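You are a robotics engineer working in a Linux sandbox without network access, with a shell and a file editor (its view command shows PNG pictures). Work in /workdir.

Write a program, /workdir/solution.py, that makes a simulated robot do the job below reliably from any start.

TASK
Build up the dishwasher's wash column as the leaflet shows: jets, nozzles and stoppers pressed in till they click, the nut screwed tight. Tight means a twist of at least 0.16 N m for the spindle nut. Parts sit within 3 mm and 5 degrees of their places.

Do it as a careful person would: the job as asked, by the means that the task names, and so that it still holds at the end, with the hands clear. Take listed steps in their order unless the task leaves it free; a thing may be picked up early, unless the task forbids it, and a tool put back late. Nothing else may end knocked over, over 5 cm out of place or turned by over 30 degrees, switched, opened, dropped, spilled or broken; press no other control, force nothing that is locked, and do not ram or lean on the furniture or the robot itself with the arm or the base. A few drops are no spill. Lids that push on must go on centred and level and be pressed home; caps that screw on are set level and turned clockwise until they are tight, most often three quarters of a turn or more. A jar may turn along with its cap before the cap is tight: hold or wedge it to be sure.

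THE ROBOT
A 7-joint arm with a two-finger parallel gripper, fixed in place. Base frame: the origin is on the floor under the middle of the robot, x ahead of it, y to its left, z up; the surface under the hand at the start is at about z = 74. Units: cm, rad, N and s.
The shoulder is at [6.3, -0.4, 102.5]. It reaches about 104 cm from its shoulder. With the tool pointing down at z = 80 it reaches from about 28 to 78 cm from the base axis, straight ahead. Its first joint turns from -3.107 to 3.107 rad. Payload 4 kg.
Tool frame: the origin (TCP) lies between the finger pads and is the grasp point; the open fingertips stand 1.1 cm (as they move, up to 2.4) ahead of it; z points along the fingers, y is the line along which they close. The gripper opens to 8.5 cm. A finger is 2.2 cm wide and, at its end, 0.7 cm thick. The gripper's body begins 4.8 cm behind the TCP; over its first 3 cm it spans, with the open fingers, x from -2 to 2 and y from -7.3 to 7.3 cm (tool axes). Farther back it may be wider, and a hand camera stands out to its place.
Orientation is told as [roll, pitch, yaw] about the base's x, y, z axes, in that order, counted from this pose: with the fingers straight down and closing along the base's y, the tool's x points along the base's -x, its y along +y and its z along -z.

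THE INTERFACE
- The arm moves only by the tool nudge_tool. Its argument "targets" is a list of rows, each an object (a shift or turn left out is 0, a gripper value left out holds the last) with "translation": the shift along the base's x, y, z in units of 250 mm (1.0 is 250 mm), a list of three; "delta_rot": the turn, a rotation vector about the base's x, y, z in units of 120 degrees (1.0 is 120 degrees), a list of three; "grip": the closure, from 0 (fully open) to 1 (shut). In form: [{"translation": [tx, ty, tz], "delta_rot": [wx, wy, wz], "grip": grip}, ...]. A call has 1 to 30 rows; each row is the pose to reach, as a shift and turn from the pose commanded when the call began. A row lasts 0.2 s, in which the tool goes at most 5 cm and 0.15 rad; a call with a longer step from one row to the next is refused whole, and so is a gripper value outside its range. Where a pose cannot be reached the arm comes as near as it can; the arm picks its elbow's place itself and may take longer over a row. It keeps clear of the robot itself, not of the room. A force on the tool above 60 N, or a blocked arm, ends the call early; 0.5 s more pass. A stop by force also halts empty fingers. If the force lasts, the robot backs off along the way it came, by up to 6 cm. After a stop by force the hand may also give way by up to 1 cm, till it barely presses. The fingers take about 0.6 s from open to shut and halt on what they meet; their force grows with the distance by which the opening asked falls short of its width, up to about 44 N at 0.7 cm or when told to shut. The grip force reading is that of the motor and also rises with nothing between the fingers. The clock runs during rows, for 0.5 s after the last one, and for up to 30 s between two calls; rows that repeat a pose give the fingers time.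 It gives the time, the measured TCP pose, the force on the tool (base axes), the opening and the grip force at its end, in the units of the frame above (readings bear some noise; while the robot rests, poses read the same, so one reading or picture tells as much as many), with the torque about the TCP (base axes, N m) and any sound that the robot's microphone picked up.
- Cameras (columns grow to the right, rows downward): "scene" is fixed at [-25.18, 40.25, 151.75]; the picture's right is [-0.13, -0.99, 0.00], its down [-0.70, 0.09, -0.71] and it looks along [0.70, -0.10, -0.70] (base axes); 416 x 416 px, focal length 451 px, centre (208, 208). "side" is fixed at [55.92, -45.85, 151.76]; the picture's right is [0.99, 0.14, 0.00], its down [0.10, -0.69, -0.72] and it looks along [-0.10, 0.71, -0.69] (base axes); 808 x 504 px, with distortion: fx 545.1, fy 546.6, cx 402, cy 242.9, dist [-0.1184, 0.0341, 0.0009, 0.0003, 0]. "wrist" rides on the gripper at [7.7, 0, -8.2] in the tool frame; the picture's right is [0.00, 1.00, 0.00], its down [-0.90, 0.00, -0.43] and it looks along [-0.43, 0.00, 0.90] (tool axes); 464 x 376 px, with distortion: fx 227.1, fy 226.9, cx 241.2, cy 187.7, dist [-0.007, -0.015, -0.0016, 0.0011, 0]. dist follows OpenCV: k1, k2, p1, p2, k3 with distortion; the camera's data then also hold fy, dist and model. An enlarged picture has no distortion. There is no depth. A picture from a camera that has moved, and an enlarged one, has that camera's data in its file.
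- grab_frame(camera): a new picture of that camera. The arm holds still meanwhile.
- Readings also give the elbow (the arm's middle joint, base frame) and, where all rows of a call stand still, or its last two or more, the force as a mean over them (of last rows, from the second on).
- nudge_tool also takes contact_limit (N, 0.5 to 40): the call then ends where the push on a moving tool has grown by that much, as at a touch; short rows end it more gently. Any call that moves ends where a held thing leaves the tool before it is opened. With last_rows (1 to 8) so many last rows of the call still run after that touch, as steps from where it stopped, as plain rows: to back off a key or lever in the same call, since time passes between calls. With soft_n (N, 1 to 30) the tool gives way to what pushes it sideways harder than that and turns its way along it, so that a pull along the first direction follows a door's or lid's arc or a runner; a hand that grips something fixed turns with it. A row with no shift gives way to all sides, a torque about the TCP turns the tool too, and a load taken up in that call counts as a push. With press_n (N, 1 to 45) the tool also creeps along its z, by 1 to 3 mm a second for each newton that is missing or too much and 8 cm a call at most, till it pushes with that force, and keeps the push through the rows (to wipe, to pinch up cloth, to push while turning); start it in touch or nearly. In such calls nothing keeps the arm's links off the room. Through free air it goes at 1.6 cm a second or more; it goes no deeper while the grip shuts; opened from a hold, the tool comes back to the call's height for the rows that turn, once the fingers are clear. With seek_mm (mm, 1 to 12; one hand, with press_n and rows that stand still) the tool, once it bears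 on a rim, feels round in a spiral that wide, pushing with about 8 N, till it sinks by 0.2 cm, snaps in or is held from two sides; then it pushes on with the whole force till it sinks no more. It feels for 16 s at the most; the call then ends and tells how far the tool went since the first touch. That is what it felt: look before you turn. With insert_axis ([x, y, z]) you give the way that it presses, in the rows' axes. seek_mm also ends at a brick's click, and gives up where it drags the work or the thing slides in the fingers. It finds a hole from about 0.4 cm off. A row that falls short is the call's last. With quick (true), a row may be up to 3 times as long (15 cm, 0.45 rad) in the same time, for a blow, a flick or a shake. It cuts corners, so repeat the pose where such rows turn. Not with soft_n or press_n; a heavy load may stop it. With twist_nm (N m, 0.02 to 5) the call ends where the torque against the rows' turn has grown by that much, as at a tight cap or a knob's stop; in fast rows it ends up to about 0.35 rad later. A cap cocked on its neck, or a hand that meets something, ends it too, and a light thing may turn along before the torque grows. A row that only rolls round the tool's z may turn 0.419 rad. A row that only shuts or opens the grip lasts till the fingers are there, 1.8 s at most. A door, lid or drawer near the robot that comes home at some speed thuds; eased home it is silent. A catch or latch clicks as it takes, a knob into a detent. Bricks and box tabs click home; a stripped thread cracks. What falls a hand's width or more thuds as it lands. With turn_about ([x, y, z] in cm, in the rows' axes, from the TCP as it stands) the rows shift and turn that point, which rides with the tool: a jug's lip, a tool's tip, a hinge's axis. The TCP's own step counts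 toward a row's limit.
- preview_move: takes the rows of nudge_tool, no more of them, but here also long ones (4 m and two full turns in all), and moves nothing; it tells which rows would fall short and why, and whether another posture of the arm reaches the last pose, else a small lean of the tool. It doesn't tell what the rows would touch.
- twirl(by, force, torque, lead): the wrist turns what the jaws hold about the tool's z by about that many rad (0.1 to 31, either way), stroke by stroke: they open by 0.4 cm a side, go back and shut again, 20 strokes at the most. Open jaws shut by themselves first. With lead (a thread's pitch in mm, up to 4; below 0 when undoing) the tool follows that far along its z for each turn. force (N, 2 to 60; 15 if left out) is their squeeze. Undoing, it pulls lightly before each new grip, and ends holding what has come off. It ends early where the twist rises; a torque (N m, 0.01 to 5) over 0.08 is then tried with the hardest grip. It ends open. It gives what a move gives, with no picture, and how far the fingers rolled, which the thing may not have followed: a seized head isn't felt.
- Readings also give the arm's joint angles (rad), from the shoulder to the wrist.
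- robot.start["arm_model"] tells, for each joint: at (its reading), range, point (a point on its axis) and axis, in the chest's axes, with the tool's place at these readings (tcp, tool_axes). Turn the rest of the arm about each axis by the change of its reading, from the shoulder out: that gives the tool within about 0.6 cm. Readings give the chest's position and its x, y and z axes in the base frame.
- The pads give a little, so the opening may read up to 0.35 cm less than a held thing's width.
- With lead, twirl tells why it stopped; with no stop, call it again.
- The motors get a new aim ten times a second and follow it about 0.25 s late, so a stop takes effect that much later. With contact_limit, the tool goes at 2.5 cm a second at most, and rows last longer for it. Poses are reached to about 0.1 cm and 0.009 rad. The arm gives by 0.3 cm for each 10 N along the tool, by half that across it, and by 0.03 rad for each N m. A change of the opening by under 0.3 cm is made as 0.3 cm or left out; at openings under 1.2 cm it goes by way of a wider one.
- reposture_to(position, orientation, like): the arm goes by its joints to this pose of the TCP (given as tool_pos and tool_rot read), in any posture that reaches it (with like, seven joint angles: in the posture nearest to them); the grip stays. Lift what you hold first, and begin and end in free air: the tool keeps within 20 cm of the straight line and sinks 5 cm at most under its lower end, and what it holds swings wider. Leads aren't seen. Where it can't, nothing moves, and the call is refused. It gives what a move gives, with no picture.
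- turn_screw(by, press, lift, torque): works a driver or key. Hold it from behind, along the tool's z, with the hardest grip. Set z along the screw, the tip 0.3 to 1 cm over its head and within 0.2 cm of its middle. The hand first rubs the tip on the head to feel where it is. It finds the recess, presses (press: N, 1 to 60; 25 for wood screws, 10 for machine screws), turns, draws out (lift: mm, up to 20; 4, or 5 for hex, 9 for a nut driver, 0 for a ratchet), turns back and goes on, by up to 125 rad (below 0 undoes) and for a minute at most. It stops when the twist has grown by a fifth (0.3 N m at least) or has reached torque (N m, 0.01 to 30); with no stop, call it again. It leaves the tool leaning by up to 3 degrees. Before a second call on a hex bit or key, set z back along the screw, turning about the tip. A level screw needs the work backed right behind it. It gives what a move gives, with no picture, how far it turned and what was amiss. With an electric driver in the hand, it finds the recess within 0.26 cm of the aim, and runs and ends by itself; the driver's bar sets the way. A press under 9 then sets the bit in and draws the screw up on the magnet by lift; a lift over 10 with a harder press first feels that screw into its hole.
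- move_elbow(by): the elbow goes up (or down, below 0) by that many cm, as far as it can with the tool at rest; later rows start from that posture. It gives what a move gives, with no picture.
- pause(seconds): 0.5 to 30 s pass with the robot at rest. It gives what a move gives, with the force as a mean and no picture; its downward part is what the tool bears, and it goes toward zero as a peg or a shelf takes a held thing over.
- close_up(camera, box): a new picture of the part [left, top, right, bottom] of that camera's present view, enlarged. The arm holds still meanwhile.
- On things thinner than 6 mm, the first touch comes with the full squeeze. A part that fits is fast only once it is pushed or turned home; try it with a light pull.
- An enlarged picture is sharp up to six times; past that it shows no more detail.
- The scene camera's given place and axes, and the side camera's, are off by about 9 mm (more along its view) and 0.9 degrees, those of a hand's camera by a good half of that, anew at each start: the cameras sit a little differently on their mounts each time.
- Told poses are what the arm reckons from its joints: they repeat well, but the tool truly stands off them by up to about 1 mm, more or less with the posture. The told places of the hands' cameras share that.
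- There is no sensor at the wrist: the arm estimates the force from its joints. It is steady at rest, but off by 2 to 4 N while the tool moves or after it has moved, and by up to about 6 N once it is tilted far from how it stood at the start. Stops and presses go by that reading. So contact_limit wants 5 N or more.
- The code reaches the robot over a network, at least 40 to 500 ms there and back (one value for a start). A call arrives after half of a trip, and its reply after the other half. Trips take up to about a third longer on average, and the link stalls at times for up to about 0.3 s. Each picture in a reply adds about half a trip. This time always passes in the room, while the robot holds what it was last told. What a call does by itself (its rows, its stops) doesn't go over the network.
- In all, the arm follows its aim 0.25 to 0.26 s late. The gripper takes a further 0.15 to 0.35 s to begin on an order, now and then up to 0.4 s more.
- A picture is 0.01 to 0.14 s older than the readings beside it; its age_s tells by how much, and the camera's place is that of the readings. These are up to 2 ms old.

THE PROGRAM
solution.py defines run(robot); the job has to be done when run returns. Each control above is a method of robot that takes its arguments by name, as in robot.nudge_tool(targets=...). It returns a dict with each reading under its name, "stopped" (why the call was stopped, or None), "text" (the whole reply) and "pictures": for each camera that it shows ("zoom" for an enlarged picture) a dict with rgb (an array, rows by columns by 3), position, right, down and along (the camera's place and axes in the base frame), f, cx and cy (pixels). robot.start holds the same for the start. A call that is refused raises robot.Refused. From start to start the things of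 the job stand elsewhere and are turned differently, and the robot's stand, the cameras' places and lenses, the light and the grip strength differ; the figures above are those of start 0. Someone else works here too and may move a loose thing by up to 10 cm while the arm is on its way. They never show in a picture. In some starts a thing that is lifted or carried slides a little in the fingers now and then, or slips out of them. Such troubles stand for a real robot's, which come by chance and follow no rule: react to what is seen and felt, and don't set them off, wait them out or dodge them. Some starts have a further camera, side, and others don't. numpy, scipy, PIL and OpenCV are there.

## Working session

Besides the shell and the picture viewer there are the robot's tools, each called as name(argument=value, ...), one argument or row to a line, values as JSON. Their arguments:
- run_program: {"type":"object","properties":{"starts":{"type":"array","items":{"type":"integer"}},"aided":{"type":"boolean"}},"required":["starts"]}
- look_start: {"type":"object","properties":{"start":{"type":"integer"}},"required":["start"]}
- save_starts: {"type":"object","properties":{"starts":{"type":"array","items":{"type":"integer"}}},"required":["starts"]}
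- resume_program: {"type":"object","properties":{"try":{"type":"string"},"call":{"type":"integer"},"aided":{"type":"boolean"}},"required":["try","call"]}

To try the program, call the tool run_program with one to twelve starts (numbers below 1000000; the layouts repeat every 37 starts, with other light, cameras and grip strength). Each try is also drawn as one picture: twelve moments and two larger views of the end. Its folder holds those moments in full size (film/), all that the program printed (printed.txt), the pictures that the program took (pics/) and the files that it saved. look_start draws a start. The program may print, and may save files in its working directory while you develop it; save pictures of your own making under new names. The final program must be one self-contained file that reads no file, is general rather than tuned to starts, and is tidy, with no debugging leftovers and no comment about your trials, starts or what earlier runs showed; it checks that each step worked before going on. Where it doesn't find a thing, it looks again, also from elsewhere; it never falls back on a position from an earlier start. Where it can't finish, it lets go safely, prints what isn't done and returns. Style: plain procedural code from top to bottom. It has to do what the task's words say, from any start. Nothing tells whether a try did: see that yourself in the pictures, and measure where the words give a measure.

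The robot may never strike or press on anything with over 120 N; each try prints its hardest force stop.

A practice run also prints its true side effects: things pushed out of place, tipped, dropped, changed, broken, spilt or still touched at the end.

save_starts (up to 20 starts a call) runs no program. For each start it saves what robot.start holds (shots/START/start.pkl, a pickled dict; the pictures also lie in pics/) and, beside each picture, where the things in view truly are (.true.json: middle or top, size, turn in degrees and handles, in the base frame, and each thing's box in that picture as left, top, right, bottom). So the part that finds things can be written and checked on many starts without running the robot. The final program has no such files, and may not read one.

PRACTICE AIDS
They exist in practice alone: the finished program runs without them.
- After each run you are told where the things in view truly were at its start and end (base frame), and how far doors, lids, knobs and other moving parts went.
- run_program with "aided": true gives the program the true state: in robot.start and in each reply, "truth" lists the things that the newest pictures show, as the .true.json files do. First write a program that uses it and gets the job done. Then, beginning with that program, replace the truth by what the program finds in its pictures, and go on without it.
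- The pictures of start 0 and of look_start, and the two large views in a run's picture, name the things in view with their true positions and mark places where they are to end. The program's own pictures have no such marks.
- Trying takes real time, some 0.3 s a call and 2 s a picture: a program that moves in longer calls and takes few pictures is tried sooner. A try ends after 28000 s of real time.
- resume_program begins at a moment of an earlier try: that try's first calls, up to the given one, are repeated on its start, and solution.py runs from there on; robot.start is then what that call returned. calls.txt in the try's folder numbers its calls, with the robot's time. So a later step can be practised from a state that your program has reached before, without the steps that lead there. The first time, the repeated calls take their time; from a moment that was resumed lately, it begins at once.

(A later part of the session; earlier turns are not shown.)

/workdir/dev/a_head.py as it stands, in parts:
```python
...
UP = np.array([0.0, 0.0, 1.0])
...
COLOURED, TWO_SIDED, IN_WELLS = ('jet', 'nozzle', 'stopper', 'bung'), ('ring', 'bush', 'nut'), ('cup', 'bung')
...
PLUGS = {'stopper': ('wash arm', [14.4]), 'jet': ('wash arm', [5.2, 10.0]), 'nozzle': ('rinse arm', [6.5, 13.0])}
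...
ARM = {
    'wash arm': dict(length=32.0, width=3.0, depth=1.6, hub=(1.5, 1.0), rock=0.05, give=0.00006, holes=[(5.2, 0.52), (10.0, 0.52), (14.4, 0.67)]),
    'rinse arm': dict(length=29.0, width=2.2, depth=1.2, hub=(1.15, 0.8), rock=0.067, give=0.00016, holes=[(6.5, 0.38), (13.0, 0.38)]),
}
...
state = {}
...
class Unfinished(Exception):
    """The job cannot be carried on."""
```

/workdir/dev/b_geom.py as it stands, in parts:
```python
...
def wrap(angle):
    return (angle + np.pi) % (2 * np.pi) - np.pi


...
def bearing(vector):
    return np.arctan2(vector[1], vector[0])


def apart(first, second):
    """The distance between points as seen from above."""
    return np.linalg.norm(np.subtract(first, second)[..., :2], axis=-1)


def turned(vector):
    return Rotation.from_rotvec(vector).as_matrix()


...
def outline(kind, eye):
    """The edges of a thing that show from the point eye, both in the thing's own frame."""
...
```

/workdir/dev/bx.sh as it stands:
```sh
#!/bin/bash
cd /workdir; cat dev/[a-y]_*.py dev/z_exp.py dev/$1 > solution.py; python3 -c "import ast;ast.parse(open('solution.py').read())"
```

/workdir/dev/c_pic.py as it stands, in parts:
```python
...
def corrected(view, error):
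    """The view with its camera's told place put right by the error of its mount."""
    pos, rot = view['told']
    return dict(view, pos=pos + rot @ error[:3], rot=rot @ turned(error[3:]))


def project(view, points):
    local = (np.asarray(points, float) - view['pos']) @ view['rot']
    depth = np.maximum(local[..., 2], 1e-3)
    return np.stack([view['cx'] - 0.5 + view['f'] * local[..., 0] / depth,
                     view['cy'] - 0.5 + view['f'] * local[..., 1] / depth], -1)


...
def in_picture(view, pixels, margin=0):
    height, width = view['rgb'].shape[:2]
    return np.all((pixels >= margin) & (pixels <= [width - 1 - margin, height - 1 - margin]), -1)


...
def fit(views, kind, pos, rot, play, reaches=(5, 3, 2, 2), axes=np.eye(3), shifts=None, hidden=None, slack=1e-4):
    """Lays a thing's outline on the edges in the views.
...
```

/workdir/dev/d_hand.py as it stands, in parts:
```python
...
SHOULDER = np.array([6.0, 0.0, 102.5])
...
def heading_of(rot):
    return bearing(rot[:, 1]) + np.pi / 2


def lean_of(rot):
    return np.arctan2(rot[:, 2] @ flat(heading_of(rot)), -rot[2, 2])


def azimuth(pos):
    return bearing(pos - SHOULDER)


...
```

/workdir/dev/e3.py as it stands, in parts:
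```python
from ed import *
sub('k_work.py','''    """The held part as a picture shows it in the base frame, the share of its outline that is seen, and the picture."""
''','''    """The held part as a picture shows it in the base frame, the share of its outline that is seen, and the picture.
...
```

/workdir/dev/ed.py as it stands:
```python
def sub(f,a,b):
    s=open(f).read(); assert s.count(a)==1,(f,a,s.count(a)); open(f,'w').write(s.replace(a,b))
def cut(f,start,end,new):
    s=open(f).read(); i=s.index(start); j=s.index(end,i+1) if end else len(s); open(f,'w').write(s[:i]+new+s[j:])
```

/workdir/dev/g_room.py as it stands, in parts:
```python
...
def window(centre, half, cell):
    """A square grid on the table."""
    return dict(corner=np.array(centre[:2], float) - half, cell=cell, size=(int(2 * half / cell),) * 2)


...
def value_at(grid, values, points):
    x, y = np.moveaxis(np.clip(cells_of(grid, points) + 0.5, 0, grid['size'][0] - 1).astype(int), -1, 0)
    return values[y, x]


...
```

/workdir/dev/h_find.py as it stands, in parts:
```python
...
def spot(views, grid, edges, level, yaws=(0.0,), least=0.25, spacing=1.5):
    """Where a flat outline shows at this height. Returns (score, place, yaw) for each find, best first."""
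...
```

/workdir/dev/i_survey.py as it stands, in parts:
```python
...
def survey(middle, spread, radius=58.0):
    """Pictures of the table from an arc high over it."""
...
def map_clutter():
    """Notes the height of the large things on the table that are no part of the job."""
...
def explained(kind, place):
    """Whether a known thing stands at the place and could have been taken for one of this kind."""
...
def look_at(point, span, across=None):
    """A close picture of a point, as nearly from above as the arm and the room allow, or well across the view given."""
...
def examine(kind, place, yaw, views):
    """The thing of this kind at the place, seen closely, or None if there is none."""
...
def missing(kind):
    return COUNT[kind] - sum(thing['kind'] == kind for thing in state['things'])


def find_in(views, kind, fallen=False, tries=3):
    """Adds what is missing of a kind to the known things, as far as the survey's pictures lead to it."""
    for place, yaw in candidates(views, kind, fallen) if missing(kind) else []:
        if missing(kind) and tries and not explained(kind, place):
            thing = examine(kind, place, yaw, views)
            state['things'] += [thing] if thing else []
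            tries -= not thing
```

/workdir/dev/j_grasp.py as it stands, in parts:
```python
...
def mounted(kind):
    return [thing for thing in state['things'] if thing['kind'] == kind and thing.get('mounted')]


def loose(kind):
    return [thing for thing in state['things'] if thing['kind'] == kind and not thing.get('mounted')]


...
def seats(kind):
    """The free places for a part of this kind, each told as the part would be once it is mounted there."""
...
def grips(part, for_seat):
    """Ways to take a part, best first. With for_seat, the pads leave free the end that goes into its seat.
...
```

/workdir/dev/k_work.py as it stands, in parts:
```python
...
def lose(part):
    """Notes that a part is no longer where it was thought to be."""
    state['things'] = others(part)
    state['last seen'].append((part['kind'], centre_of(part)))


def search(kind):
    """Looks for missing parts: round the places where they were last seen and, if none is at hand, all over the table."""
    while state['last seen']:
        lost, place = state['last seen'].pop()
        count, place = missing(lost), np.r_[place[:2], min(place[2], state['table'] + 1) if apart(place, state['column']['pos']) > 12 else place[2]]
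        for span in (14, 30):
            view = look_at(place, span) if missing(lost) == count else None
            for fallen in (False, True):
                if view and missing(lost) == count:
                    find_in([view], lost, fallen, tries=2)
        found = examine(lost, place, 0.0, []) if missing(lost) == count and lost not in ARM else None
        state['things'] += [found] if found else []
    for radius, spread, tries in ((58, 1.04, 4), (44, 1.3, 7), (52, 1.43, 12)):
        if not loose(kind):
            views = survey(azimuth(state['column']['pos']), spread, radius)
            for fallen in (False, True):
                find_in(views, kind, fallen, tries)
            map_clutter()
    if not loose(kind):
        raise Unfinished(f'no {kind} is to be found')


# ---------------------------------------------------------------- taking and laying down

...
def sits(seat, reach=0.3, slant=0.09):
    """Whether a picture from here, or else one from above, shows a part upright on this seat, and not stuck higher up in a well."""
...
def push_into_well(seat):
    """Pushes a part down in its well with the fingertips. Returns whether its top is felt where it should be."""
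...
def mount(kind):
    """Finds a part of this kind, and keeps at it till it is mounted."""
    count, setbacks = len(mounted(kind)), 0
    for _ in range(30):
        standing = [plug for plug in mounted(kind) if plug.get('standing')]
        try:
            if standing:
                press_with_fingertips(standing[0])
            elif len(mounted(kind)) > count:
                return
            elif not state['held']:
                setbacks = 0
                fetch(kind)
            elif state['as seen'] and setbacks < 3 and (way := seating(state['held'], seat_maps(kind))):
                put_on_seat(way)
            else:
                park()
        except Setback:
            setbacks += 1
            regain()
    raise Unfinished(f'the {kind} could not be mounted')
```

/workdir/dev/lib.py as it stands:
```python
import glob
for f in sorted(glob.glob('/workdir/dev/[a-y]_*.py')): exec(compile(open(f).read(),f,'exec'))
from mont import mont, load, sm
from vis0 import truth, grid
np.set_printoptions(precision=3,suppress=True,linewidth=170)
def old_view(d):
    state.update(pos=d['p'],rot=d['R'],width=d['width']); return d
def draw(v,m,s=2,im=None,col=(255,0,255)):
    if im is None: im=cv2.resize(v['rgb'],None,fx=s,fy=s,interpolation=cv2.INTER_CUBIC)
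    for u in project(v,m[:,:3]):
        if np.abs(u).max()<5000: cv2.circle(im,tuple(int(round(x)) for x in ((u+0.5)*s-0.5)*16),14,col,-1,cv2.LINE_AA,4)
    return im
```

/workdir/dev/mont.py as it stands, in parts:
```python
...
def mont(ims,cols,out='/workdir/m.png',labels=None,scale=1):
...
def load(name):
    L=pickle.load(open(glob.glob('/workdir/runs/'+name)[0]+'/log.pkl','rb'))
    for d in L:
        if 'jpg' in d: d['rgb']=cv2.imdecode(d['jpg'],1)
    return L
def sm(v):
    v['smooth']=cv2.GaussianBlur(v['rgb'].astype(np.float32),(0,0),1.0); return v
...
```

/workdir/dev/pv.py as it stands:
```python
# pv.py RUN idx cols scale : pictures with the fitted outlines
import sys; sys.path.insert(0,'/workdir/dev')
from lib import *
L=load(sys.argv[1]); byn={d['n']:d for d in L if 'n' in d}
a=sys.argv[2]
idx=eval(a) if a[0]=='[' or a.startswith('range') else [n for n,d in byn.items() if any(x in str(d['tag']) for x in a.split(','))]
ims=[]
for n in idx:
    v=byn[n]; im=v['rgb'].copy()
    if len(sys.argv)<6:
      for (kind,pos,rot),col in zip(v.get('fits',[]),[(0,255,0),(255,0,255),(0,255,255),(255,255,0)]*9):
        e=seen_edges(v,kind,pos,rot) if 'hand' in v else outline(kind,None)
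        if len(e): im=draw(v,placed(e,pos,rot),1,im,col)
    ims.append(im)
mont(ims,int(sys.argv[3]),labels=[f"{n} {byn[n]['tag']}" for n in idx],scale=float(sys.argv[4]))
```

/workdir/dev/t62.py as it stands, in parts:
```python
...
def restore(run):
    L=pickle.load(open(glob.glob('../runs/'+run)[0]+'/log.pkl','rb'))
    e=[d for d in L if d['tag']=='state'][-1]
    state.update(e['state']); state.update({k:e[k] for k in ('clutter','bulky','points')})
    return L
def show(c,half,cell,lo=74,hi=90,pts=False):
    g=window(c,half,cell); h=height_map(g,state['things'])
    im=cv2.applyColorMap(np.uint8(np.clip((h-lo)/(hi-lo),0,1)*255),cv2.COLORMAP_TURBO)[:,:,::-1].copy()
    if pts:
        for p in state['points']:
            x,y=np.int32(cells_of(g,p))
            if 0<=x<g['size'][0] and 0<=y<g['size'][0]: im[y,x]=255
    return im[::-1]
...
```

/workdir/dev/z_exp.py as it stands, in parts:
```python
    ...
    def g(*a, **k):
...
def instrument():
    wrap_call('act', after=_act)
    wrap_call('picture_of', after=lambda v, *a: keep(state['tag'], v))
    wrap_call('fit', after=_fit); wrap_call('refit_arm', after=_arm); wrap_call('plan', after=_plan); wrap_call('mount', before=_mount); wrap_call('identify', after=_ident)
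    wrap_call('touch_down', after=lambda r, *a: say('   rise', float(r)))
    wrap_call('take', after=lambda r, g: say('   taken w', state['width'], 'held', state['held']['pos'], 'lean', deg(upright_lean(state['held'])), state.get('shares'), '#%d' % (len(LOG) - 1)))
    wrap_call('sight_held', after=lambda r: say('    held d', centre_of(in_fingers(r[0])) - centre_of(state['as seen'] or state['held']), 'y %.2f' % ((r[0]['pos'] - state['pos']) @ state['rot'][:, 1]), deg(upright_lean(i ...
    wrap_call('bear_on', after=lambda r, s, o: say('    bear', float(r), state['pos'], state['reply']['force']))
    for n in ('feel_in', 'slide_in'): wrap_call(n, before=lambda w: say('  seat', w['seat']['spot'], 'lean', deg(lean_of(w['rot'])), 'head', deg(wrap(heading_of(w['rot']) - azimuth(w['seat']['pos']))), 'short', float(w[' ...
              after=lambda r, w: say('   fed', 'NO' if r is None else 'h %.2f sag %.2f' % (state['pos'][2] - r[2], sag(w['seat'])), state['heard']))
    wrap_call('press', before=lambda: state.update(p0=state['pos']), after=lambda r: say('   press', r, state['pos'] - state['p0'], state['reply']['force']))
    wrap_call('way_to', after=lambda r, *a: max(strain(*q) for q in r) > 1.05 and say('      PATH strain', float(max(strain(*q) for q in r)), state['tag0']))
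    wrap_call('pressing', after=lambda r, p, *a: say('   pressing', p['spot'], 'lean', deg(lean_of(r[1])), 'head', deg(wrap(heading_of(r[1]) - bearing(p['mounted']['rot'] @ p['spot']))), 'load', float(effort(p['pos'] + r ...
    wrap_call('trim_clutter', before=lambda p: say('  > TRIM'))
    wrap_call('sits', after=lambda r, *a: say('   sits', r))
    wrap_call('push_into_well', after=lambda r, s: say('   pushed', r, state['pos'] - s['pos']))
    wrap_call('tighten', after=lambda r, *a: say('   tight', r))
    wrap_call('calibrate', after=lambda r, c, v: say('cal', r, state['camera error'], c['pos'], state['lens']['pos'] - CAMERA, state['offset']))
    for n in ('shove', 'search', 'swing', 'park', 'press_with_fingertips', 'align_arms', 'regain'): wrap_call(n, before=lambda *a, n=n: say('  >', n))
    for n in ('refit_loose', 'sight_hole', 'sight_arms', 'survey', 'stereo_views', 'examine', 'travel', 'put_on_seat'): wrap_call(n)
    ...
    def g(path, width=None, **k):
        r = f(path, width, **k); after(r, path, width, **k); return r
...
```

```bash
cd /workdir/dev; cut -c1-170 ../runs/047_start62/out.txt | head -70; grep -n "MOUNT\|plan\|park" ../runs/047_start62/out.txt | cut -c1-170
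```

```text
  394 229   > search
  401 235   identify cup [ 40.86 -31.4   76.02] share 0.29 [ 41.13 -31.76  76.42] [ 0.07 -0.99  0.11] #3
  411 239   identify cup [ 40.66 -31.4   76.47] share 0.32 [ 41.16 -31.98  76.57] [-0.06  1.   -0.03] #5
  420 243   identify cup [ 40.46 -29.6   76.47] share 0.17 [ 40.84 -30.92  76.89] [ 0.02 -0.04  1.  ] #7
  434 249   identify cup [ 40.86 -31.4   76.02] share 0.33 [ 41.15 -31.96  76.52] [-0.07  1.   -0.02] #10
  442 253   identify cup [ 50.86 -30.8   76.02] share 0.28 [ 50.93 -30.19  76.16] [ 0.98  0.06 -0.2 ] #12
  453 257   identify cup [ 40.66 -31.2   76.47] share 0.27 [ 41.06 -31.89  76.3 ] [ 0.03 -1.    0.  ] #14
  460 261   identify cup [ 50.86 -34.6   76.47] share 0.13 [ 51.36 -34.88  75.87] [-0.02  0.02  1.  ] #16
  472 266   identify cup [ 44.62 -29.46  76.52] share 0.45 [ 44.6  -29.8   76.98] [ 0.04 -0.04  1.  ] #18
  472 266 [(array([ 59.54, -41.44,  74.43]), array([-0., -0.,  1.]))]
  472 266 MOUNT cup
  472 266   > search
  472 266   plan cup seat [ 59.53 -41.44  76.13] tilt 0 lean 0 -0 head -22 w 4.30 5.70 cost 0.15 0.04 short 0.16 
  478 268     fit refit_loose cup share 0.62 d [ 0.05 -0.04  0.06] turn [-0. -0. -0.] #20
  491 276     held d [ 0.06  0.   -0.02] y 0.02 -0 [0.58, 0.52] #21
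  493 277    taken w 4.22 held [0.03 0.   4.25] lean -0 [0.52, 0.58, 0.52] #21
  493 277   seat [-6.2  1.2 -2.2] lean -0 head -29 short 0.15
  498 281     held d [0.03 0.   0.  ] y -0.01 -0 [0.57, 0.58] #22
  506 286    .feel_in 7 p [44.69, -29.58, 81.66] F [0.4, -1.3, 1.4] w 4.08 29.90 stop stopped in row 4: the force on the tool changed by 
  507 288     held d [ 0.05  0.   -0.14] y 0.00 -0 [0.23, 0.19] #23
  510 290    .feel_in 7 p [44.5, -29.3, 81.65] F [0.2, -2.1, 2.8] w 4.08 29.90 stop stopped in row 3: the force on the tool changed by 
  512 292     held d [ 0.04  0.   -0.13] y 0.00 -0 [0.23, 0.22] #24
  519 296    .feel_in 7 p [44.64, -29.77, 81.67] F [0.0, -0.8, 0.5] w 4.08 29.60 stop stopped in row 5: the force on the tool changed by 
  520 298     held d [ 0.04  0.   -0.14] y -0.00 -0 [0.2, 0.2] #25
  527 302    .feel_in 7 p [44.38, -29.65, 81.66] F [-0.1, -1.7, 1.0] w 4.08 29.80 stop stopped in row 4: the force on the tool changed by 
  528 304     held d [ 0.05  0.   -0.14] y 0.00 -0 [0.21, 0.19] #26
  537 309    .feel_in 7 p [44.83, -29.48, 81.65] F [-0.7, -0.4, 1.3] w 4.08 30.00 stop stopped in row 5: the force on the tool changed by 
  538 311     held d [-0.35  0.   -0.28] y 0.01 -0 [0.21, 0.24] #27
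  538 311 !! SETBACK in feel_in the cup has slid in the fingers [ 44.86 -29.39  82.81] w 4.08 [-0.405, 0.691, 0.394, 1.672, -0.335, 0.855, -0.222] #28
  538 311   > regain
  541 312   seat [-6.2  1.2 -2.2] lean -1 head -29 short 0.44
  544 315     held d [ 0.04  0.   -0.06] y -0.00 -0 [0.16, 0.13] #28
  551 320    .feel_in 7 p [44.64, -29.86, 81.65] F [1.4, -2.6, 0.4] w 4.08 29.90 stop stopped in row 4: the force on the tool changed by 
  552 322     held d [ 0.04  0.   -0.07] y 0.00 -0 [0.16, 0.11] #29
  560 327    .feel_in 7 p [44.61, -29.64, 81.64] F [-0.4, -1.7, 0.7] w 4.08 30.00 stop stopped in row 4: the force on the tool changed by 
  561 329     held d [ 0.07  0.   -0.13] y -0.02 -0 [0.15, 0.13] #30
  568 334    .feel_in 7 p [44.78, -30.07, 81.63] F [-0.1, -1.0, 4.5] w 4.08 29.60 stop stopped in row 3: the force on the tool changed by 
  569 336     held d [ 0.05  0.   -0.12] y -0.02 -0 [0.22, 0.13] #31
  576 341    .feel_in 7 p [44.5, -29.88, 81.63] F [-1.7, -2.3, 1.4] w 4.08 30.30 stop stopped in row 4: the force on the tool changed by 
  578 343     held d [ 0.01  0.   -0.04] y -0.00 -0 [0.16, 0.14] #32
  585 348    .feel_in 7 p [45.01, -29.73, 81.62] F [-2.5, -1.6, 1.3] w 4.08 30.10 stop stopped in row 3: the force on the tool changed by 
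  586 350     held d [ 0.07  0.   -0.16] y -0.02 -0 [0.21, 0.17] #33
  593 355    .feel_in 7 p [44.51, -29.43, 81.61] F [-0.2, -3.3, 1.5] w 4.08 30.30 stop stopped in row 3: the force on the tool changed by 
  595 357     held d [-0.12  0.   -0.25] y 0.01 -3 [0.16, 0.12] #34
  595 357 !! SETBACK in feel_in the cup has slid in the fingers [ 44.46 -29.29  82.48] w 4.08 [-0.414, 0.691, 0.382, 1.684, -0.332, 0.841, -0.222] #35
  595 357   > regain
  598 358   seat [-6.2  1.2 -2.2] lean -3 head -29 short 0.76
  601 361     held d [-0.01  0.    0.01] y 0.02 0 [0.51, 0.51] #35
  608 366    .feel_in 7 p [44.9, -30.13, 80.99] F [-1.3, -1.9, 0.6] w 4.08 30.20 stop stopped in row 3: the force on the tool changed by 
  609 368     held d [-0.12  0.   -0.41] y 0.01 -2 [0.23, 0.16] #36
  609 368 !! SETBACK in feel_in the cup has slid in the fingers [ 44.95 -30.08  82.33] w 4.08 [-0.454, 0.731, 0.368, 1.599, -0.335, 0.932, -0.204] #37
  609 368   > regain
  612 369   > park
  632 380   identify cup [54.71 -4.01 76.38] share 0.74 [54.71 -4.45 76.09] [-0. -0.  1.] #38
  632 380   > search
  632 380   plan cup seat [54.71 -4.45 76.12] tilt 0 lean 0 0 head -25 w 4.30 5.70 cost 0.12 0.04 short 0.16 
  639 382     fit refit_loose cup share 0.61 d [ 0.01 -0.05  0.01] turn [-0.  0.  0.] #39
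  646 387     held d [ 0.03  0.   -0.02] y 0.02 -0 [0.56, 0.54] #40
  649 388    taken w 4.28 held [-0.06  0.    4.33] lean -0 [0.56, 0.56, 0.54] #40
  649 388   seat [-6.2  1.2 -2.2] lean -0 head -29 short 0.05
  655 392     held d [0.01 0.   0.01] y 0.00 -1 [0.71, 0.71] #41
  662 397    .feel_in 7 p [44.67, -29.6, 81.76] F [-1.9, -0.5, 0.8] w 4.08 32.50 stop stopped in row 4: the force on the tool changed by 
  664 399     held d [-0.01  0.   -0.06] y 0.00 -0 [0.23, 0.24] #42
  669 402    .feel_in 7 p [44.54, -29.43, 81.75] F [-0.6, -2.9, 1.1] w 4.08 32.60 stop stopped in row 4: the force on the tool changed by 
  670 404     held d [-0.41  0.   -0.18] y 0.01 -0 [0.23, 0.22] #43
  670 404 !! SETBACK in feel_in the cup has slid in the fingers [ 44.59 -29.29  82.87] w 4.08 [-0.531, 0.668, 0.19, 1.674, -0.155, 0.822, -0.379] #44
  670 404   > regain
  673 405   seat [-6.2  1.2 -2.2] lean -0 head -29 short 0.23
  675 408     held d [ 0.04  0.   -0.06] y -0.00 -0 [0.18, 0.11] #44
  684 413    .feel_in 7 p [44.74, -29.94, 81.75] F [-1.7, -0.8, 1.4] w 4.08 32.00 stop stopped in row 4: the force on the tool changed by 
11:  472 266 MOUNT cup
13:  472 266   plan cup seat [ 59.53 -41.44  76.13] tilt 0 lean 0 -0 head -22 w 4.30 5.70 cost 0.15 0.04 short 0.16 
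53:  612 369   > park
56:  632 380   plan cup seat [54.71 -4.45 76.12] tilt 0 lean 0 0 head -25 w 4.30 5.70 cost 0.12 0.04 short 0.16 
80:  701 427   > park
83:  719 437   plan cup seat [54.82 -4.63 76.12] tilt 0 lean 0 0 head -40 w 4.30 5.70 cost 0.11 0.04 short 0.15 
109:  819 501   > park
112:  843 513   plan cup seat [54.82 -4.49 76.12] tilt 0 lean 0 -0 head 35 w 4.30 5.70 cost 0.12 0.04 short 0.16 
```

```bash
cd /workdir/dev; python3 - <<'E'
from ed import sub, cut
cut('k_work.py', "def search(kind):", "# ---------------------------------------------------------------- taking", '''def search_near(kind, place):
    """Looks for a lost part round the place where it was last seen, and then on its seat if that lies there."""
    count, place = missing(kind), np.r_[place[:2], min(place[2], state['table'] + 1) if apart(place, state['column']['pos']) > 12 else place[2]]
    for span in (14, 30):
        view = look_at(place, span) if missing(kind) == count else None
        for fallen in (False, True):
            if view and missing(kind) == count:
                find_in([view], kind, fallen, tries=2)
    found = examine(kind, place, 0.0, []) if missing(kind) == count and kind not in ARM else None
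    state['things'] += [found] if found else []
    for seat in seats(kind) if missing(kind) == count and kind not in (*PLUGS, 'nut') else []:
        if apart(seat['pos'], place) < 4 and (push_into_well(seat) if kind in IN_WELLS else sits(seat)):
            state['things'].append(seat)


def search(kind):
    """Looks all over the table for a part of this kind, if none is at hand."""
    for radius, spread, tries in ((58, 1.04, 4), (44, 1.3, 7), (52, 1.43, 12)):
        if not loose(kind):
            views = survey(azimuth(state['column']['pos']), spread, radius)
            for fallen in (False, True):
                find_in(views, kind, fallen, tries)
            map_clutter()
    if not loose(kind):
        raise Unfinished(f'no {kind} is to be found')


''')
sub('k_work.py', """            elif not state['held']:
                setbacks = 0
""", """            elif state['last seen']:
                search_near(*state['last seen'].pop())
            elif not state['held']:
                setbacks = 0
""")
sub('k_work.py', "    for _ in range(30):\n        standing", "    for _ in range(40):\n        standing")
sub('z_exp.py', "'shove', 'search',", "'shove', 'search_near', 'search',")
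E
cat > p19.py <<'E'
def experiment(robot):
    restore(state['robot'], '046_start62', 228)
    lose(mounted('cup')[0])
    mount('cup')
    mount('cup')
E
./bx.sh p19.py; grep -n "last seen" *_*.py
cat > t79.py <<'E'
from t62 import *
L=restore('046_start35'); p=loose('rinse arm')[0]; print(p['pos'],p['rot'],apart(p['pos'],SHOULDER))
state['clutter'][:]=74; map_clutter()
for fs in (True,False):
    G=grips(p,fs); print(fs,len(G),[(round(g['cost'],2),round(np.degrees(lean_of(g['rot']))),round(np.degrees(wrap(heading_of(g['rot'])-azimuth(g['pos'])))),g['held']['pos'].round(2).tolist()) for g in G[:6]])
for t in state['things']: print(t['kind'],t['pos'],np.degrees(bearing(t['rot'][:,0])).round(),t.get('mounted') is not None)
mont([show(p['pos'],30,0.08,74,82,True)],1)
E
python3 t79.py
```

```text
k_work.py:110:    state['last seen'].append((part['kind'], centre_of(part)))
k_work.py:114:    """Looks for a lost part round the place where it was last seen, and then on its seat if that lies there."""
k_work.py:506:            elif state['last seen']:
k_work.py:507:                search_near(*state['last seen'].pop())
m_run.py:68:                  'heard': '', 'table': 74.0, 'room': window(SHOULDER, 110, 0.4), 'things': [], 'last seen': [], 'held': None, 'as seen': None})
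[35.776 45.654 75.379] [[ 0.709 -0.705 -0.021]
 [ 0.706  0.708  0.026]
 [-0.004 -0.033  0.999]] 54.50610831249538
True 0 []
False 0 []
column [53.944 26.852 77.03 ] -38.0 False
spindle [53.944 26.852 77.03 ] -38.0 False
wash tray [36.399 46.3   74.425] 45.0 False
rinse tray [71.734 10.911 74.43 ] 45.0 False
rinse arm [35.776 45.654 75.379] 45.0 False
ring [32.441 34.639 74.434] -91.0 False
nozzle [53.554  2.862 74.744] 93.0 False
nozzle [76.216 15.776 75.132] -61.0 False
nozzle [71.787  4.948 75.129] 28.0 False
nozzle [70.005  9.182 75.433] -92.0 False
nut [63.402 14.753 74.475] -89.0 False
bung [51.022 23.171 77.03 ] -38.0 True
cup [59.546 23.938 74.83 ] -38.0 True
cup [49.833 31.646 74.83 ] -38.0 True
ring [53.944 26.852 79.03 ] -38.0 True
wash arm [53.944 26.852 81.43 ] 23.0 True
stopper [40.729 21.132 81.43 ] -38.0 True
stopper [67.158 32.573 81.43 ] -38.0 True
jet [63.121 30.825 81.43 ] -38.0 True
jet [58.716 28.918 81.43 ] -38.0 True
jet [49.171 24.787 81.43 ] -38.0 True
jet [44.767 22.88  81.43 ] -38.0 True
bush [53.944 26.852 82.43 ] -38.0 True
```

resume_program(
  try="046_start62",
  call=228,
)

```text
start 62: the program ran to its end; ended at 823 s after 264 calls; force stops 0; side effects: filter cup1 is still touched; picture: runs/048_start62/film.png
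truly, at the start (base frame, cm): wash column middle [45.4, -23.3, 81.1], turned 93.0 degrees; filter cup middle [63.2, -4.3, 76.1], turned 33.0 degrees; filter cup middle [59.5, -41.5, 76.1], turned -90.0 degrees; drain bung middle [58.3, -50.9, 76.2], turned 179.0 degrees; slip ring middle [36.5, -4.5, 74.8], turned -90.0 degrees; slip ring middle [37.1, -43.3, 74.8], turned -127.0 degrees; spacer bush middle [48.4, -5.5, 75.2], turned 13.0 degrees; wash arm middle [52.4, 7.4, 76.5], turned 179.0 degrees; rinse arm middle [48.5, -55.0, 76.2], turned 0.0 degrees; wash jet middle [38.8, 14.3, 74.8], turned 160.0 degrees; wash jet middle [41.8, -0.6, 75.2], turned 54.0 degrees; wash jet middle [53.6, 10.7, 75.2], turned -86.0 degrees; wash jet middle [45.9, 20.5, 74.8], turned 154.0 degrees; arm stopper middle [50.2, -1.0, 75.4], turned 162.0 degrees; arm stopper middle [54.8, 20.3, 75.0], turned -114.0 degrees; rinse nozzle middle [32.7, -48.9, 75.1], turned 81.0 degrees
truly, at the end (base frame, cm): wash column middle [45.4, -23.3, 81.1], turned 93.0 degrees; filter cup middle [44.7, -29.5, 76.5], turned -132.0 degrees; filter cup middle [44.8, -29.9, 79.9], turned 41.0 degrees; drain bung middle [50.1, -23.0, 76.6], turned 74.0 degrees; slip ring middle [36.5, -4.5, 74.8], turned -90.0 degrees; slip ring middle [37.1, -43.3, 74.8], turned -127.0 degrees; spacer bush middle [48.4, -5.5, 75.2], turned 13.0 degrees; wash arm middle [52.4, 7.4, 76.5], turned 179.0 degrees; rinse arm middle [48.5, -55.0, 76.2], turned 0.0 degrees; wash jet middle [38.8, 14.3, 74.8], turned 160.0 degrees; wash jet middle [41.8, -0.6, 75.2], turned 54.0 degrees; wash jet middle [53.6, 10.7, 75.2], turned -86.0 degrees; wash jet middle [45.9, 20.5, 74.8], turned 154.0 degrees; arm stopper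 middle [50.2, -1.0, 75.4], turned 162.0 degrees; arm stopper middle [54.8, 20.3, 75.0], turned -114.0 degrees; rinse nozzle middle [32.7, -48.9, 75.1], turned 107.0 degrees
ows, **options)
  File "solution.py", line 2009, in g
    if after: after(r, *a, **k)
              ~~~~~^^^^^^^^^^^^
  File "solution.py", line 2020, in _act
    if state['calls'] > state.get('limit', 9999): state['limit'] = 99999; raise KeyError('too many calls')
                                                                          ^^^^^^^^^^^^^^^^^^^^^^^^^^^^^^^^
KeyError: 'too many calls'
```

View /workdir/m.png

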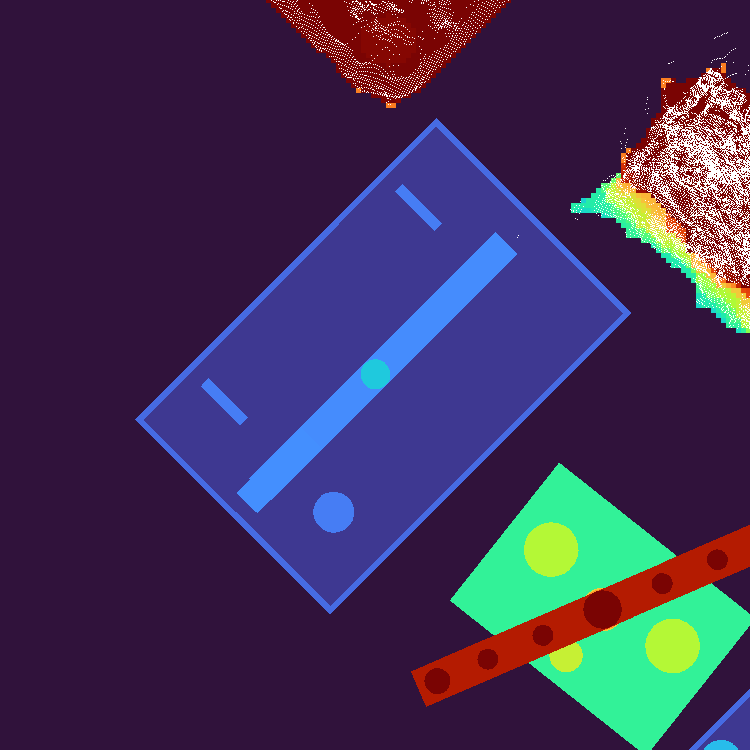

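```bash
cd /workdir/dev; cut -c1-170 ../runs/048_start62/out.txt | head -24; cat > t80.py <<'E'
from lib import *
import sys
for run in sys.argv[1:]:
    L=load(run); S=[d for d in L if d['tag']=='state']; state.update(S[0]['state']); state.update({k:S[-1][k] for k in ('clutter','bulky','points')})
    views=[corrected(sm(d),state['camera error']) for d in L if d['tag']=='survey'][:18]
    things=state['things']
    for kind in ARM:
        edges=outline(kind,None)
        finds=spot(views, window(state['column']['pos'], 64, 0.3), edges[edges[:, 2] == 0], state['table'] + 1.0 + ARM[kind]['depth'], np.radians(np.arange(0, 180, 2)), 0.3, 3)
        t=[x for x in things if x['kind']==kind]
        print(run,kind,t and t[0]['pos'],[(round(float(s),2),p[:2].round(1).tolist(),round(np.degrees(y))) for s,p,y in finds[:5]])
E
python3 t80.py 046_start35 046_start34 046_start62 041_start21; python3 pv.py 046_start35 "range(36,44)" 4 0.9 x
```

```text
  394 229 MOUNT cup
  394 229   > search_near
  400 235   identify cup [ 40.86 -31.4   76.02] share 0.29 [ 41.02 -31.74  76.28] [ 0.1  -0.99  0.07] #4
  409 239   identify cup [ 40.66 -31.4   76.47] share 0.31 [ 41.12 -31.76  76.37] [ 0.07 -0.99  0.1 ] #6
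  417 243   identify cup [ 40.46 -29.6   76.47] share 0.31 [ 40.98 -30.86  75.94] [ 0.06 -0.32  0.95] #8
  429 249   identify cup [ 40.86 -31.4   76.02] share 0.32 [ 41.18 -31.98  76.54] [-0.08  1.   -0.03] #11
  439 254   identify cup [ 43.46 -19.4   76.02] share 0.32 [ 43.6  -17.09  75.31] [ 0.11 -0.03  0.99] #13
  448 258   identify cup [ 40.66 -31.2   76.47] share 0.32 [ 41.15 -31.98  76.55] [-0.06  1.   -0.04] #15
  456 262   identify cup [ 41.86 -35.2   76.47] share 0.31 [ 42.52 -35.4   73.93] [1.   0.05 0.01] #17
  464 266   identify cup [ 44.62 -29.46  76.52] share 0.43 [ 44.77 -29.88  77.3 ] [ 0.03 -0.05  1.  ] #19
  464 266    pressing [-6.2  1.2 -2.2] lean 0 head -22 load 0.00
  478 269    .push_into_well 12 p [44.78, -29.6, 81.18] F [0.9, 0.0, 1.1] w 3.26 0.90 stop stopped in row 19: the force on the tool changed b 
  479 270    pushed False [-0.06 -0.08  9.31]
  479 270   > search
  479 270   plan cup seat [ 59.53 -41.44  76.13] tilt 0 lean 0 -0 head -22 w 4.30 5.70 cost 0.15 0.04 short 0.16 
  483 272     fit refit_loose cup share 0.63 d [ 0.05 -0.06  0.06] turn [-0. -0. -0.] #20
  492 278     held d [ 0.02  0.   -0.01] y -0.01 -0 [0.52, 0.52] #21
  494 279    taken w 4.22 held [0.01 0.   4.23] lean -0 [0.57, 0.52, 0.52] #21
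  494 279   seat [-6.2  1.2 -2.2] lean -0 head -29 short 0.16
  499 283     held d [-0.01  0.    0.01] y -0.00 -0 [0.6, 0.6] #22
  506 288    .feel_in 7 p [44.61, -29.52, 81.61] F [-0.5, -3.2, 2.0] w 4.08 29.50 stop stopped in row 4: the force on the tool changed by 
  507 290     held d [ 0.06  0.   -0.15] y 0.00 -0 [0.2, 0.22] #23
  511 292    .feel_in 7 p [44.52, -29.39, 81.59] F [-0.8, -0.7, 1.1] w 4.08 29.90 stop stopped in row 4: the force on the tool changed by 
  512 294     held d [-0.81  0.   -0.31] y 0.01 30 [0.18, 0.19] #24
046_start35 wash arm [31.402 51.272 76.665] [(0.77, [31.3, 51.1], 46), (0.49, [28.0, 47.8], 46), (0.46, [41.8, 62.2], 48), (0.43, [78.7, 4.0], 46), (0.39, [34.6, 44.5], 44)]
046_start35 rinse arm [35.776 45.654 75.379] [(0.54, [79.6, 4.9], 46), (0.53, [35.8, 45.7], 44), (0.49, [28.3, 52.0], 46), (0.44, [42.7, 63.4], 50), (0.42, [85.0, 8.5], 40)]
046_start34 wash arm [30.935 62.734 76.656] [(0.78, [30.8, 62.6], 44), (0.43, [41.6, 73.4], 46), (0.41, [74.9, 9.2], 42), (0.41, [31.4, 48.2], 44), (0.39, [34.7, 51.5], 44)]
046_start34 rinse arm [74.45  12.269 76.336] [(0.71, [74.6, 12.5], 42), (0.5, [29.9, 62.0], 44), (0.47, [32.3, 49.4], 44), (0.46, [79.4, 16.7], 42), (0.41, [60.2, 52.7], 134)]
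046_start62 wash arm [52.444  7.461 76.728] [(0.74, [52.3, 7.3], 178), (0.58, [57.1, 7.3], 178), (0.51, [47.8, 7.6], 178), (0.45, [72.4, 7.3], 0), (0.44, [61.6, 7.3], 0)]
046_start62 rinse arm [ 48.516 -54.937  76.4  ] [(0.78, [48.7, -55.1], 0), (0.54, [53.8, 7.3], 0), (0.53, [48.1, 2.2], 0), (0.47, [42.1, -55.1], 0), (0.46, [55.0, -55.1], 0)]
041_start21 wash arm [27.878 61.934 76.825] [(0.76, [28.0, 61.9], 46), (0.43, [77.8, 20.2], 38), (0.43, [38.2, 73.0], 48), (0.4, [41.5, 76.3], 48), (0.38, [31.0, 55.0], 44)]
041_start21 rinse arm [76.722 19.591 76.158] [(0.76, [76.9, 19.6], 38), (0.54, [33.4, 57.4], 44), (0.53, [27.4, 65.2], 44), (0.49, [29.8, 60.4], 44), (0.46, [82.0, 23.8], 38)]
```

View /workdir/m.png

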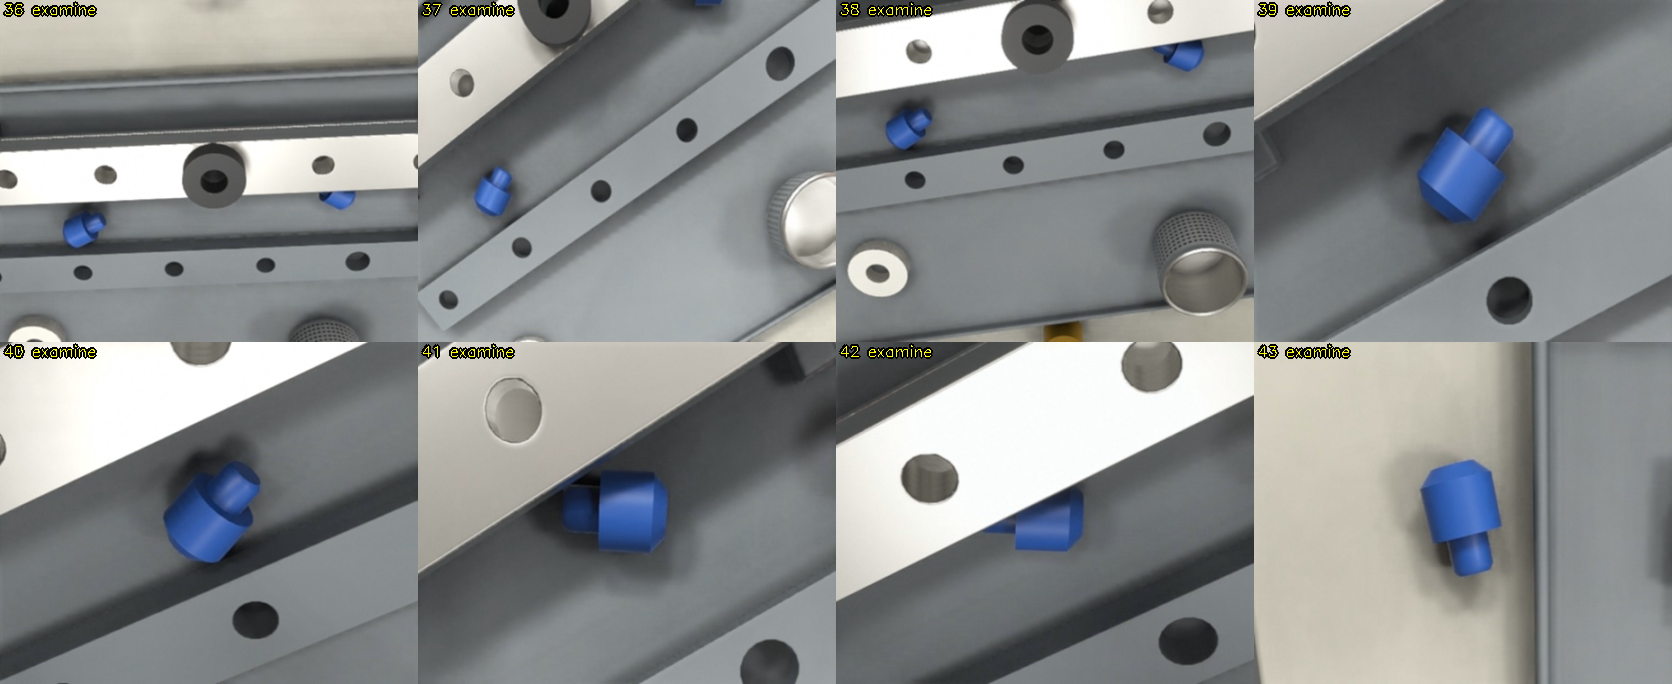

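```bash
cd /workdir/dev; cat > t81.py <<'E'
from t62 import *
L=load('046_start35'); S=[d for d in L if d['tag']=='state']; state.update(S[0]['state']); state.update({k:S[-1][k] for k in ('clutter','bulky','points')})
print([(d['n'],d['tag'],d['p'].round(1).tolist()) for d in L if d.get('n',0) in range(32,40)])
p=np.array([79.6,4.9,76.2]); print(value_at(state['room'],state['bulky'],p), explained('rinse arm',p))
state['things']=[t for t in state['things'] if t['kind']!='rinse arm']; map_clutter()
a=show(p,25,0.08,74,100,True)
views=[d for d in L if d['tag']=='survey']
vs=[v for v in views if in_picture(v,project(v,p),60)]
mont([a]+[cv2.resize(v['rgb'],None,fx=1.4,fy=1.4) for v in vs[:2]],3)
E
python3 t81.py
```

```text
[(32, 'calibrate', [56.7, 25.7, 98.8]), (33, 'calibrate', [56.7, 25.6, 98.8]), (34, 'calibrate', [56.7, 25.6, 98.8]), (35, 'examine', [33.8, 43.8, 98.4]), (36, 'examine', [25.9, 57.0, 94.0]), (37, 'examine', [37.5, 38.1, 98.0]), (38, 'examine', [31.2, 52.1, 93.6]), (39, 'examine', [31.6, 36.0, 87.9])]
0 False
```

View /workdir/m.png

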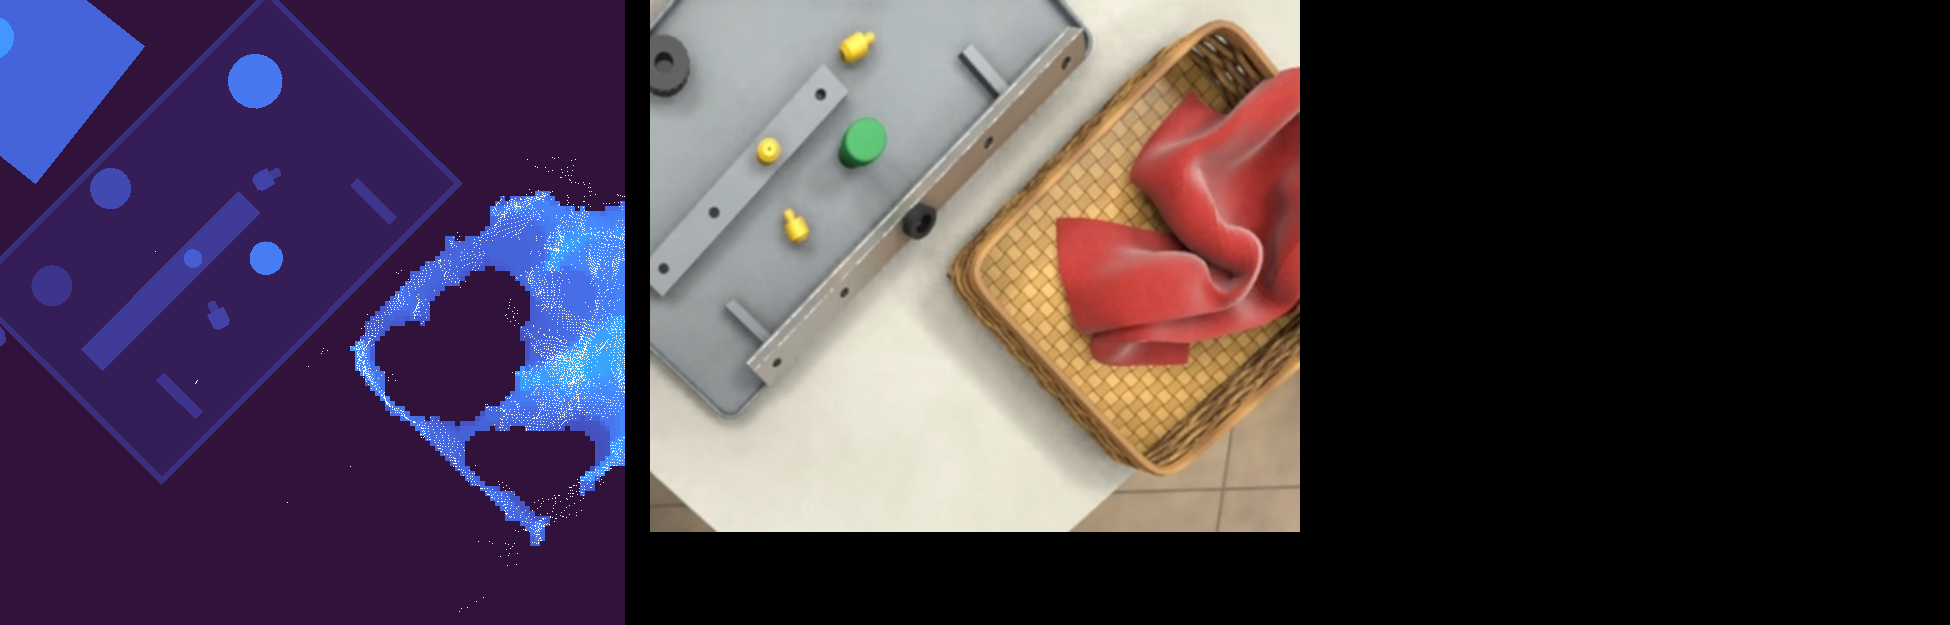

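```bash
cd /workdir/dev; cat > t82.py <<'E'
from lib import *
import sys
from multiprocessing import Pool
def job(run):
    L=load(run); S=[d for d in L if d['tag']=='state']; state.update(S[0]['state'])
    views=[corrected(sm(d),state['camera error']) for d in L if d['tag']=='survey'][:18]
    ex=[sm(d) for d in L if d['tag']=='examine'][:4]; out=run
    for kind,close in zip(ARM,(ex[:2],ex[2:])):
        t=[x for x in state['things'] if x['kind']==kind][0]
        place=np.r_[t['pos'][:2],state['table']+1+ARM[kind]['depth']]; rot=turned(bearing(t['rot'][:,0])*UP)
        for vs in (close+views,close):
            tr=[fit(vs,kind,place,rot@turned([roll,pitch,0]),[0.5,0.5,0.5,0.1,0.05,0.05],(9,7,5,3,2)) for roll,pitch in ((0,0),(0,-0.08),(0,0.08),(-0.4,0),(0.4,0))]
            p,r,s=max(tr,key=lambda x:x[2]); out+='  %s %.2f z %.2f roll %.0f'%(kind[:4],s,p[2],np.degrees(np.arcsin(r[2,1])))
    return out
if __name__=='__main__':
    runs=[d.split('/')[-1] for d in sorted(glob.glob('../runs/046*')+glob.glob('../runs/041*'))]
    with Pool(4) as p:
        for o in p.map(job,runs): print(o)
E
nproc; time python3 t82.py
```

```text
2
041_start20  wash 0.94 z 76.71 roll 2  wash 0.95 z 76.73 roll 1  rins 0.76 z 76.57 roll 1  rins 0.90 z 76.45 roll 2
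041_start21  wash 0.94 z 76.82 roll -0  wash 0.95 z 76.84 roll -1  rins 0.91 z 76.16 roll -1  rins 0.89 z 76.24 roll -2
041_start22  wash 0.95 z 76.76 roll 0  wash 0.94 z 76.82 roll 0  rins 0.89 z 76.42 roll -2  rins 0.84 z 76.46 roll -2
041_start23  wash 0.95 z 76.80 roll 1  wash 0.89 z 76.77 roll 1  rins 0.93 z 76.37 roll -3  rins 0.89 z 76.37 roll 3
041_start24  wash 0.95 z 76.82 roll -0  wash 0.95 z 76.77 roll 1  rins 0.88 z 76.43 roll 0  rins 0.86 z 76.42 roll -0
041_start25  wash 0.95 z 76.69 roll 1  wash 0.96 z 76.68 roll 2  rins 0.81 z 76.28 roll -4  rins 0.63 z 76.22 roll -0
041_start26  wash 0.96 z 76.76 roll -0  wash 0.98 z 76.80 roll 1  rins 0.91 z 76.41 roll 1  rins 0.88 z 76.42 roll 1
041_start27  wash 0.93 z 76.76 roll -0  wash 0.97 z 76.74 roll -0  rins 0.90 z 76.39 roll -5  rins 0.87 z 76.33 roll -6
041_start28  wash 0.96 z 76.77 roll 2  wash 0.95 z 76.77 roll 2  rins 0.91 z 76.40 roll -1  rins 0.91 z 76.29 roll 1
041_start29  wash 0.96 z 76.78 roll 1  wash 0.93 z 76.75 roll 1  rins 0.89 z 76.49 roll -0  rins 0.87 z 76.54 roll -2
041_start30  wash 0.92 z 76.92 roll -0  wash 0.92 z 76.89 roll -1  rins 0.94 z 76.42 roll -4  rins 0.87 z 76.44 roll -6
041_start31  wash 0.91 z 76.84 roll 0  wash 0.88 z 76.82 roll -0  rins 0.81 z 76.29 roll -1  rins 0.79 z 76.32 roll -1
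046_start197  wash 0.93 z 76.74 roll 0  wash 0.96 z 76.74 roll 1  rins 0.89 z 76.22 roll -2  rins 0.84 z 76.23 roll -1
046_start32  wash 0.96 z 76.80 roll 1  wash 0.96 z 76.82 roll 0  rins 0.92 z 76.38 roll -2  rins 0.87 z 76.46 roll -3
046_start33  wash 0.96 z 76.74 roll -0  wash 0.92 z 76.71 roll -1  rins 0.89 z 76.42 roll 1  rins 0.87 z 76.43 roll 1
046_start34  wash 0.96 z 76.65 roll -7  wash 0.97 z 76.67 roll -7  rins 0.92 z 76.34 roll -3  rins 0.89 z 76.37 roll -3
046_start35  wash 0.83 z 76.67 roll 1  wash 0.95 z 76.78 roll 1  rins 0.43 z 75.44 roll 1  rins 0.46 z 75.58 roll -11
046_start36  wash 0.97 z 76.76 roll 1  wash 0.97 z 76.75 roll 1  rins 0.89 z 76.33 roll -4  rins 0.87 z 76.36 roll -5
046_start57  wash 0.96 z 76.89 roll 1  wash 0.96 z 76.93 roll 2  rins 0.91 z 76.48 roll 2  rins 0.91 z 76.47 roll 0
046_start58  wash 0.96 z 76.86 roll -1  wash 0.92 z 76.88 roll -1  rins 0.94 z 76.18 roll -1  rins 0.90 z 76.19 roll -1
046_start60  wash 0.95 z 76.79 roll 1  wash 0.95 z 76.80 roll 1  rins 0.90 z 76.41 roll 0  rins 0.88 z 76.34 roll 0
046_start61  wash 0.93 z 76.72 roll 0  wash 0.94 z 76.76 roll 2  rins 0.82 z 76.32 roll 0  rins 0.86 z 76.37 roll 1
046_start62  wash 0.96 z 76.73 roll -0  wash 0.96 z 76.74 roll -1  rins 0.90 z 76.41 roll -5  rins 0.86 z 76.45 roll 2
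046_start64  wash 0.96 z 76.80 roll -0  wash 0.95 z 76.80 roll -1  rins 0.93 z 76.37 roll 0  rins 0.89 z 76.39 roll -2
real	1m24.700s
user	2m43.613s
sys	0m2.488s
```

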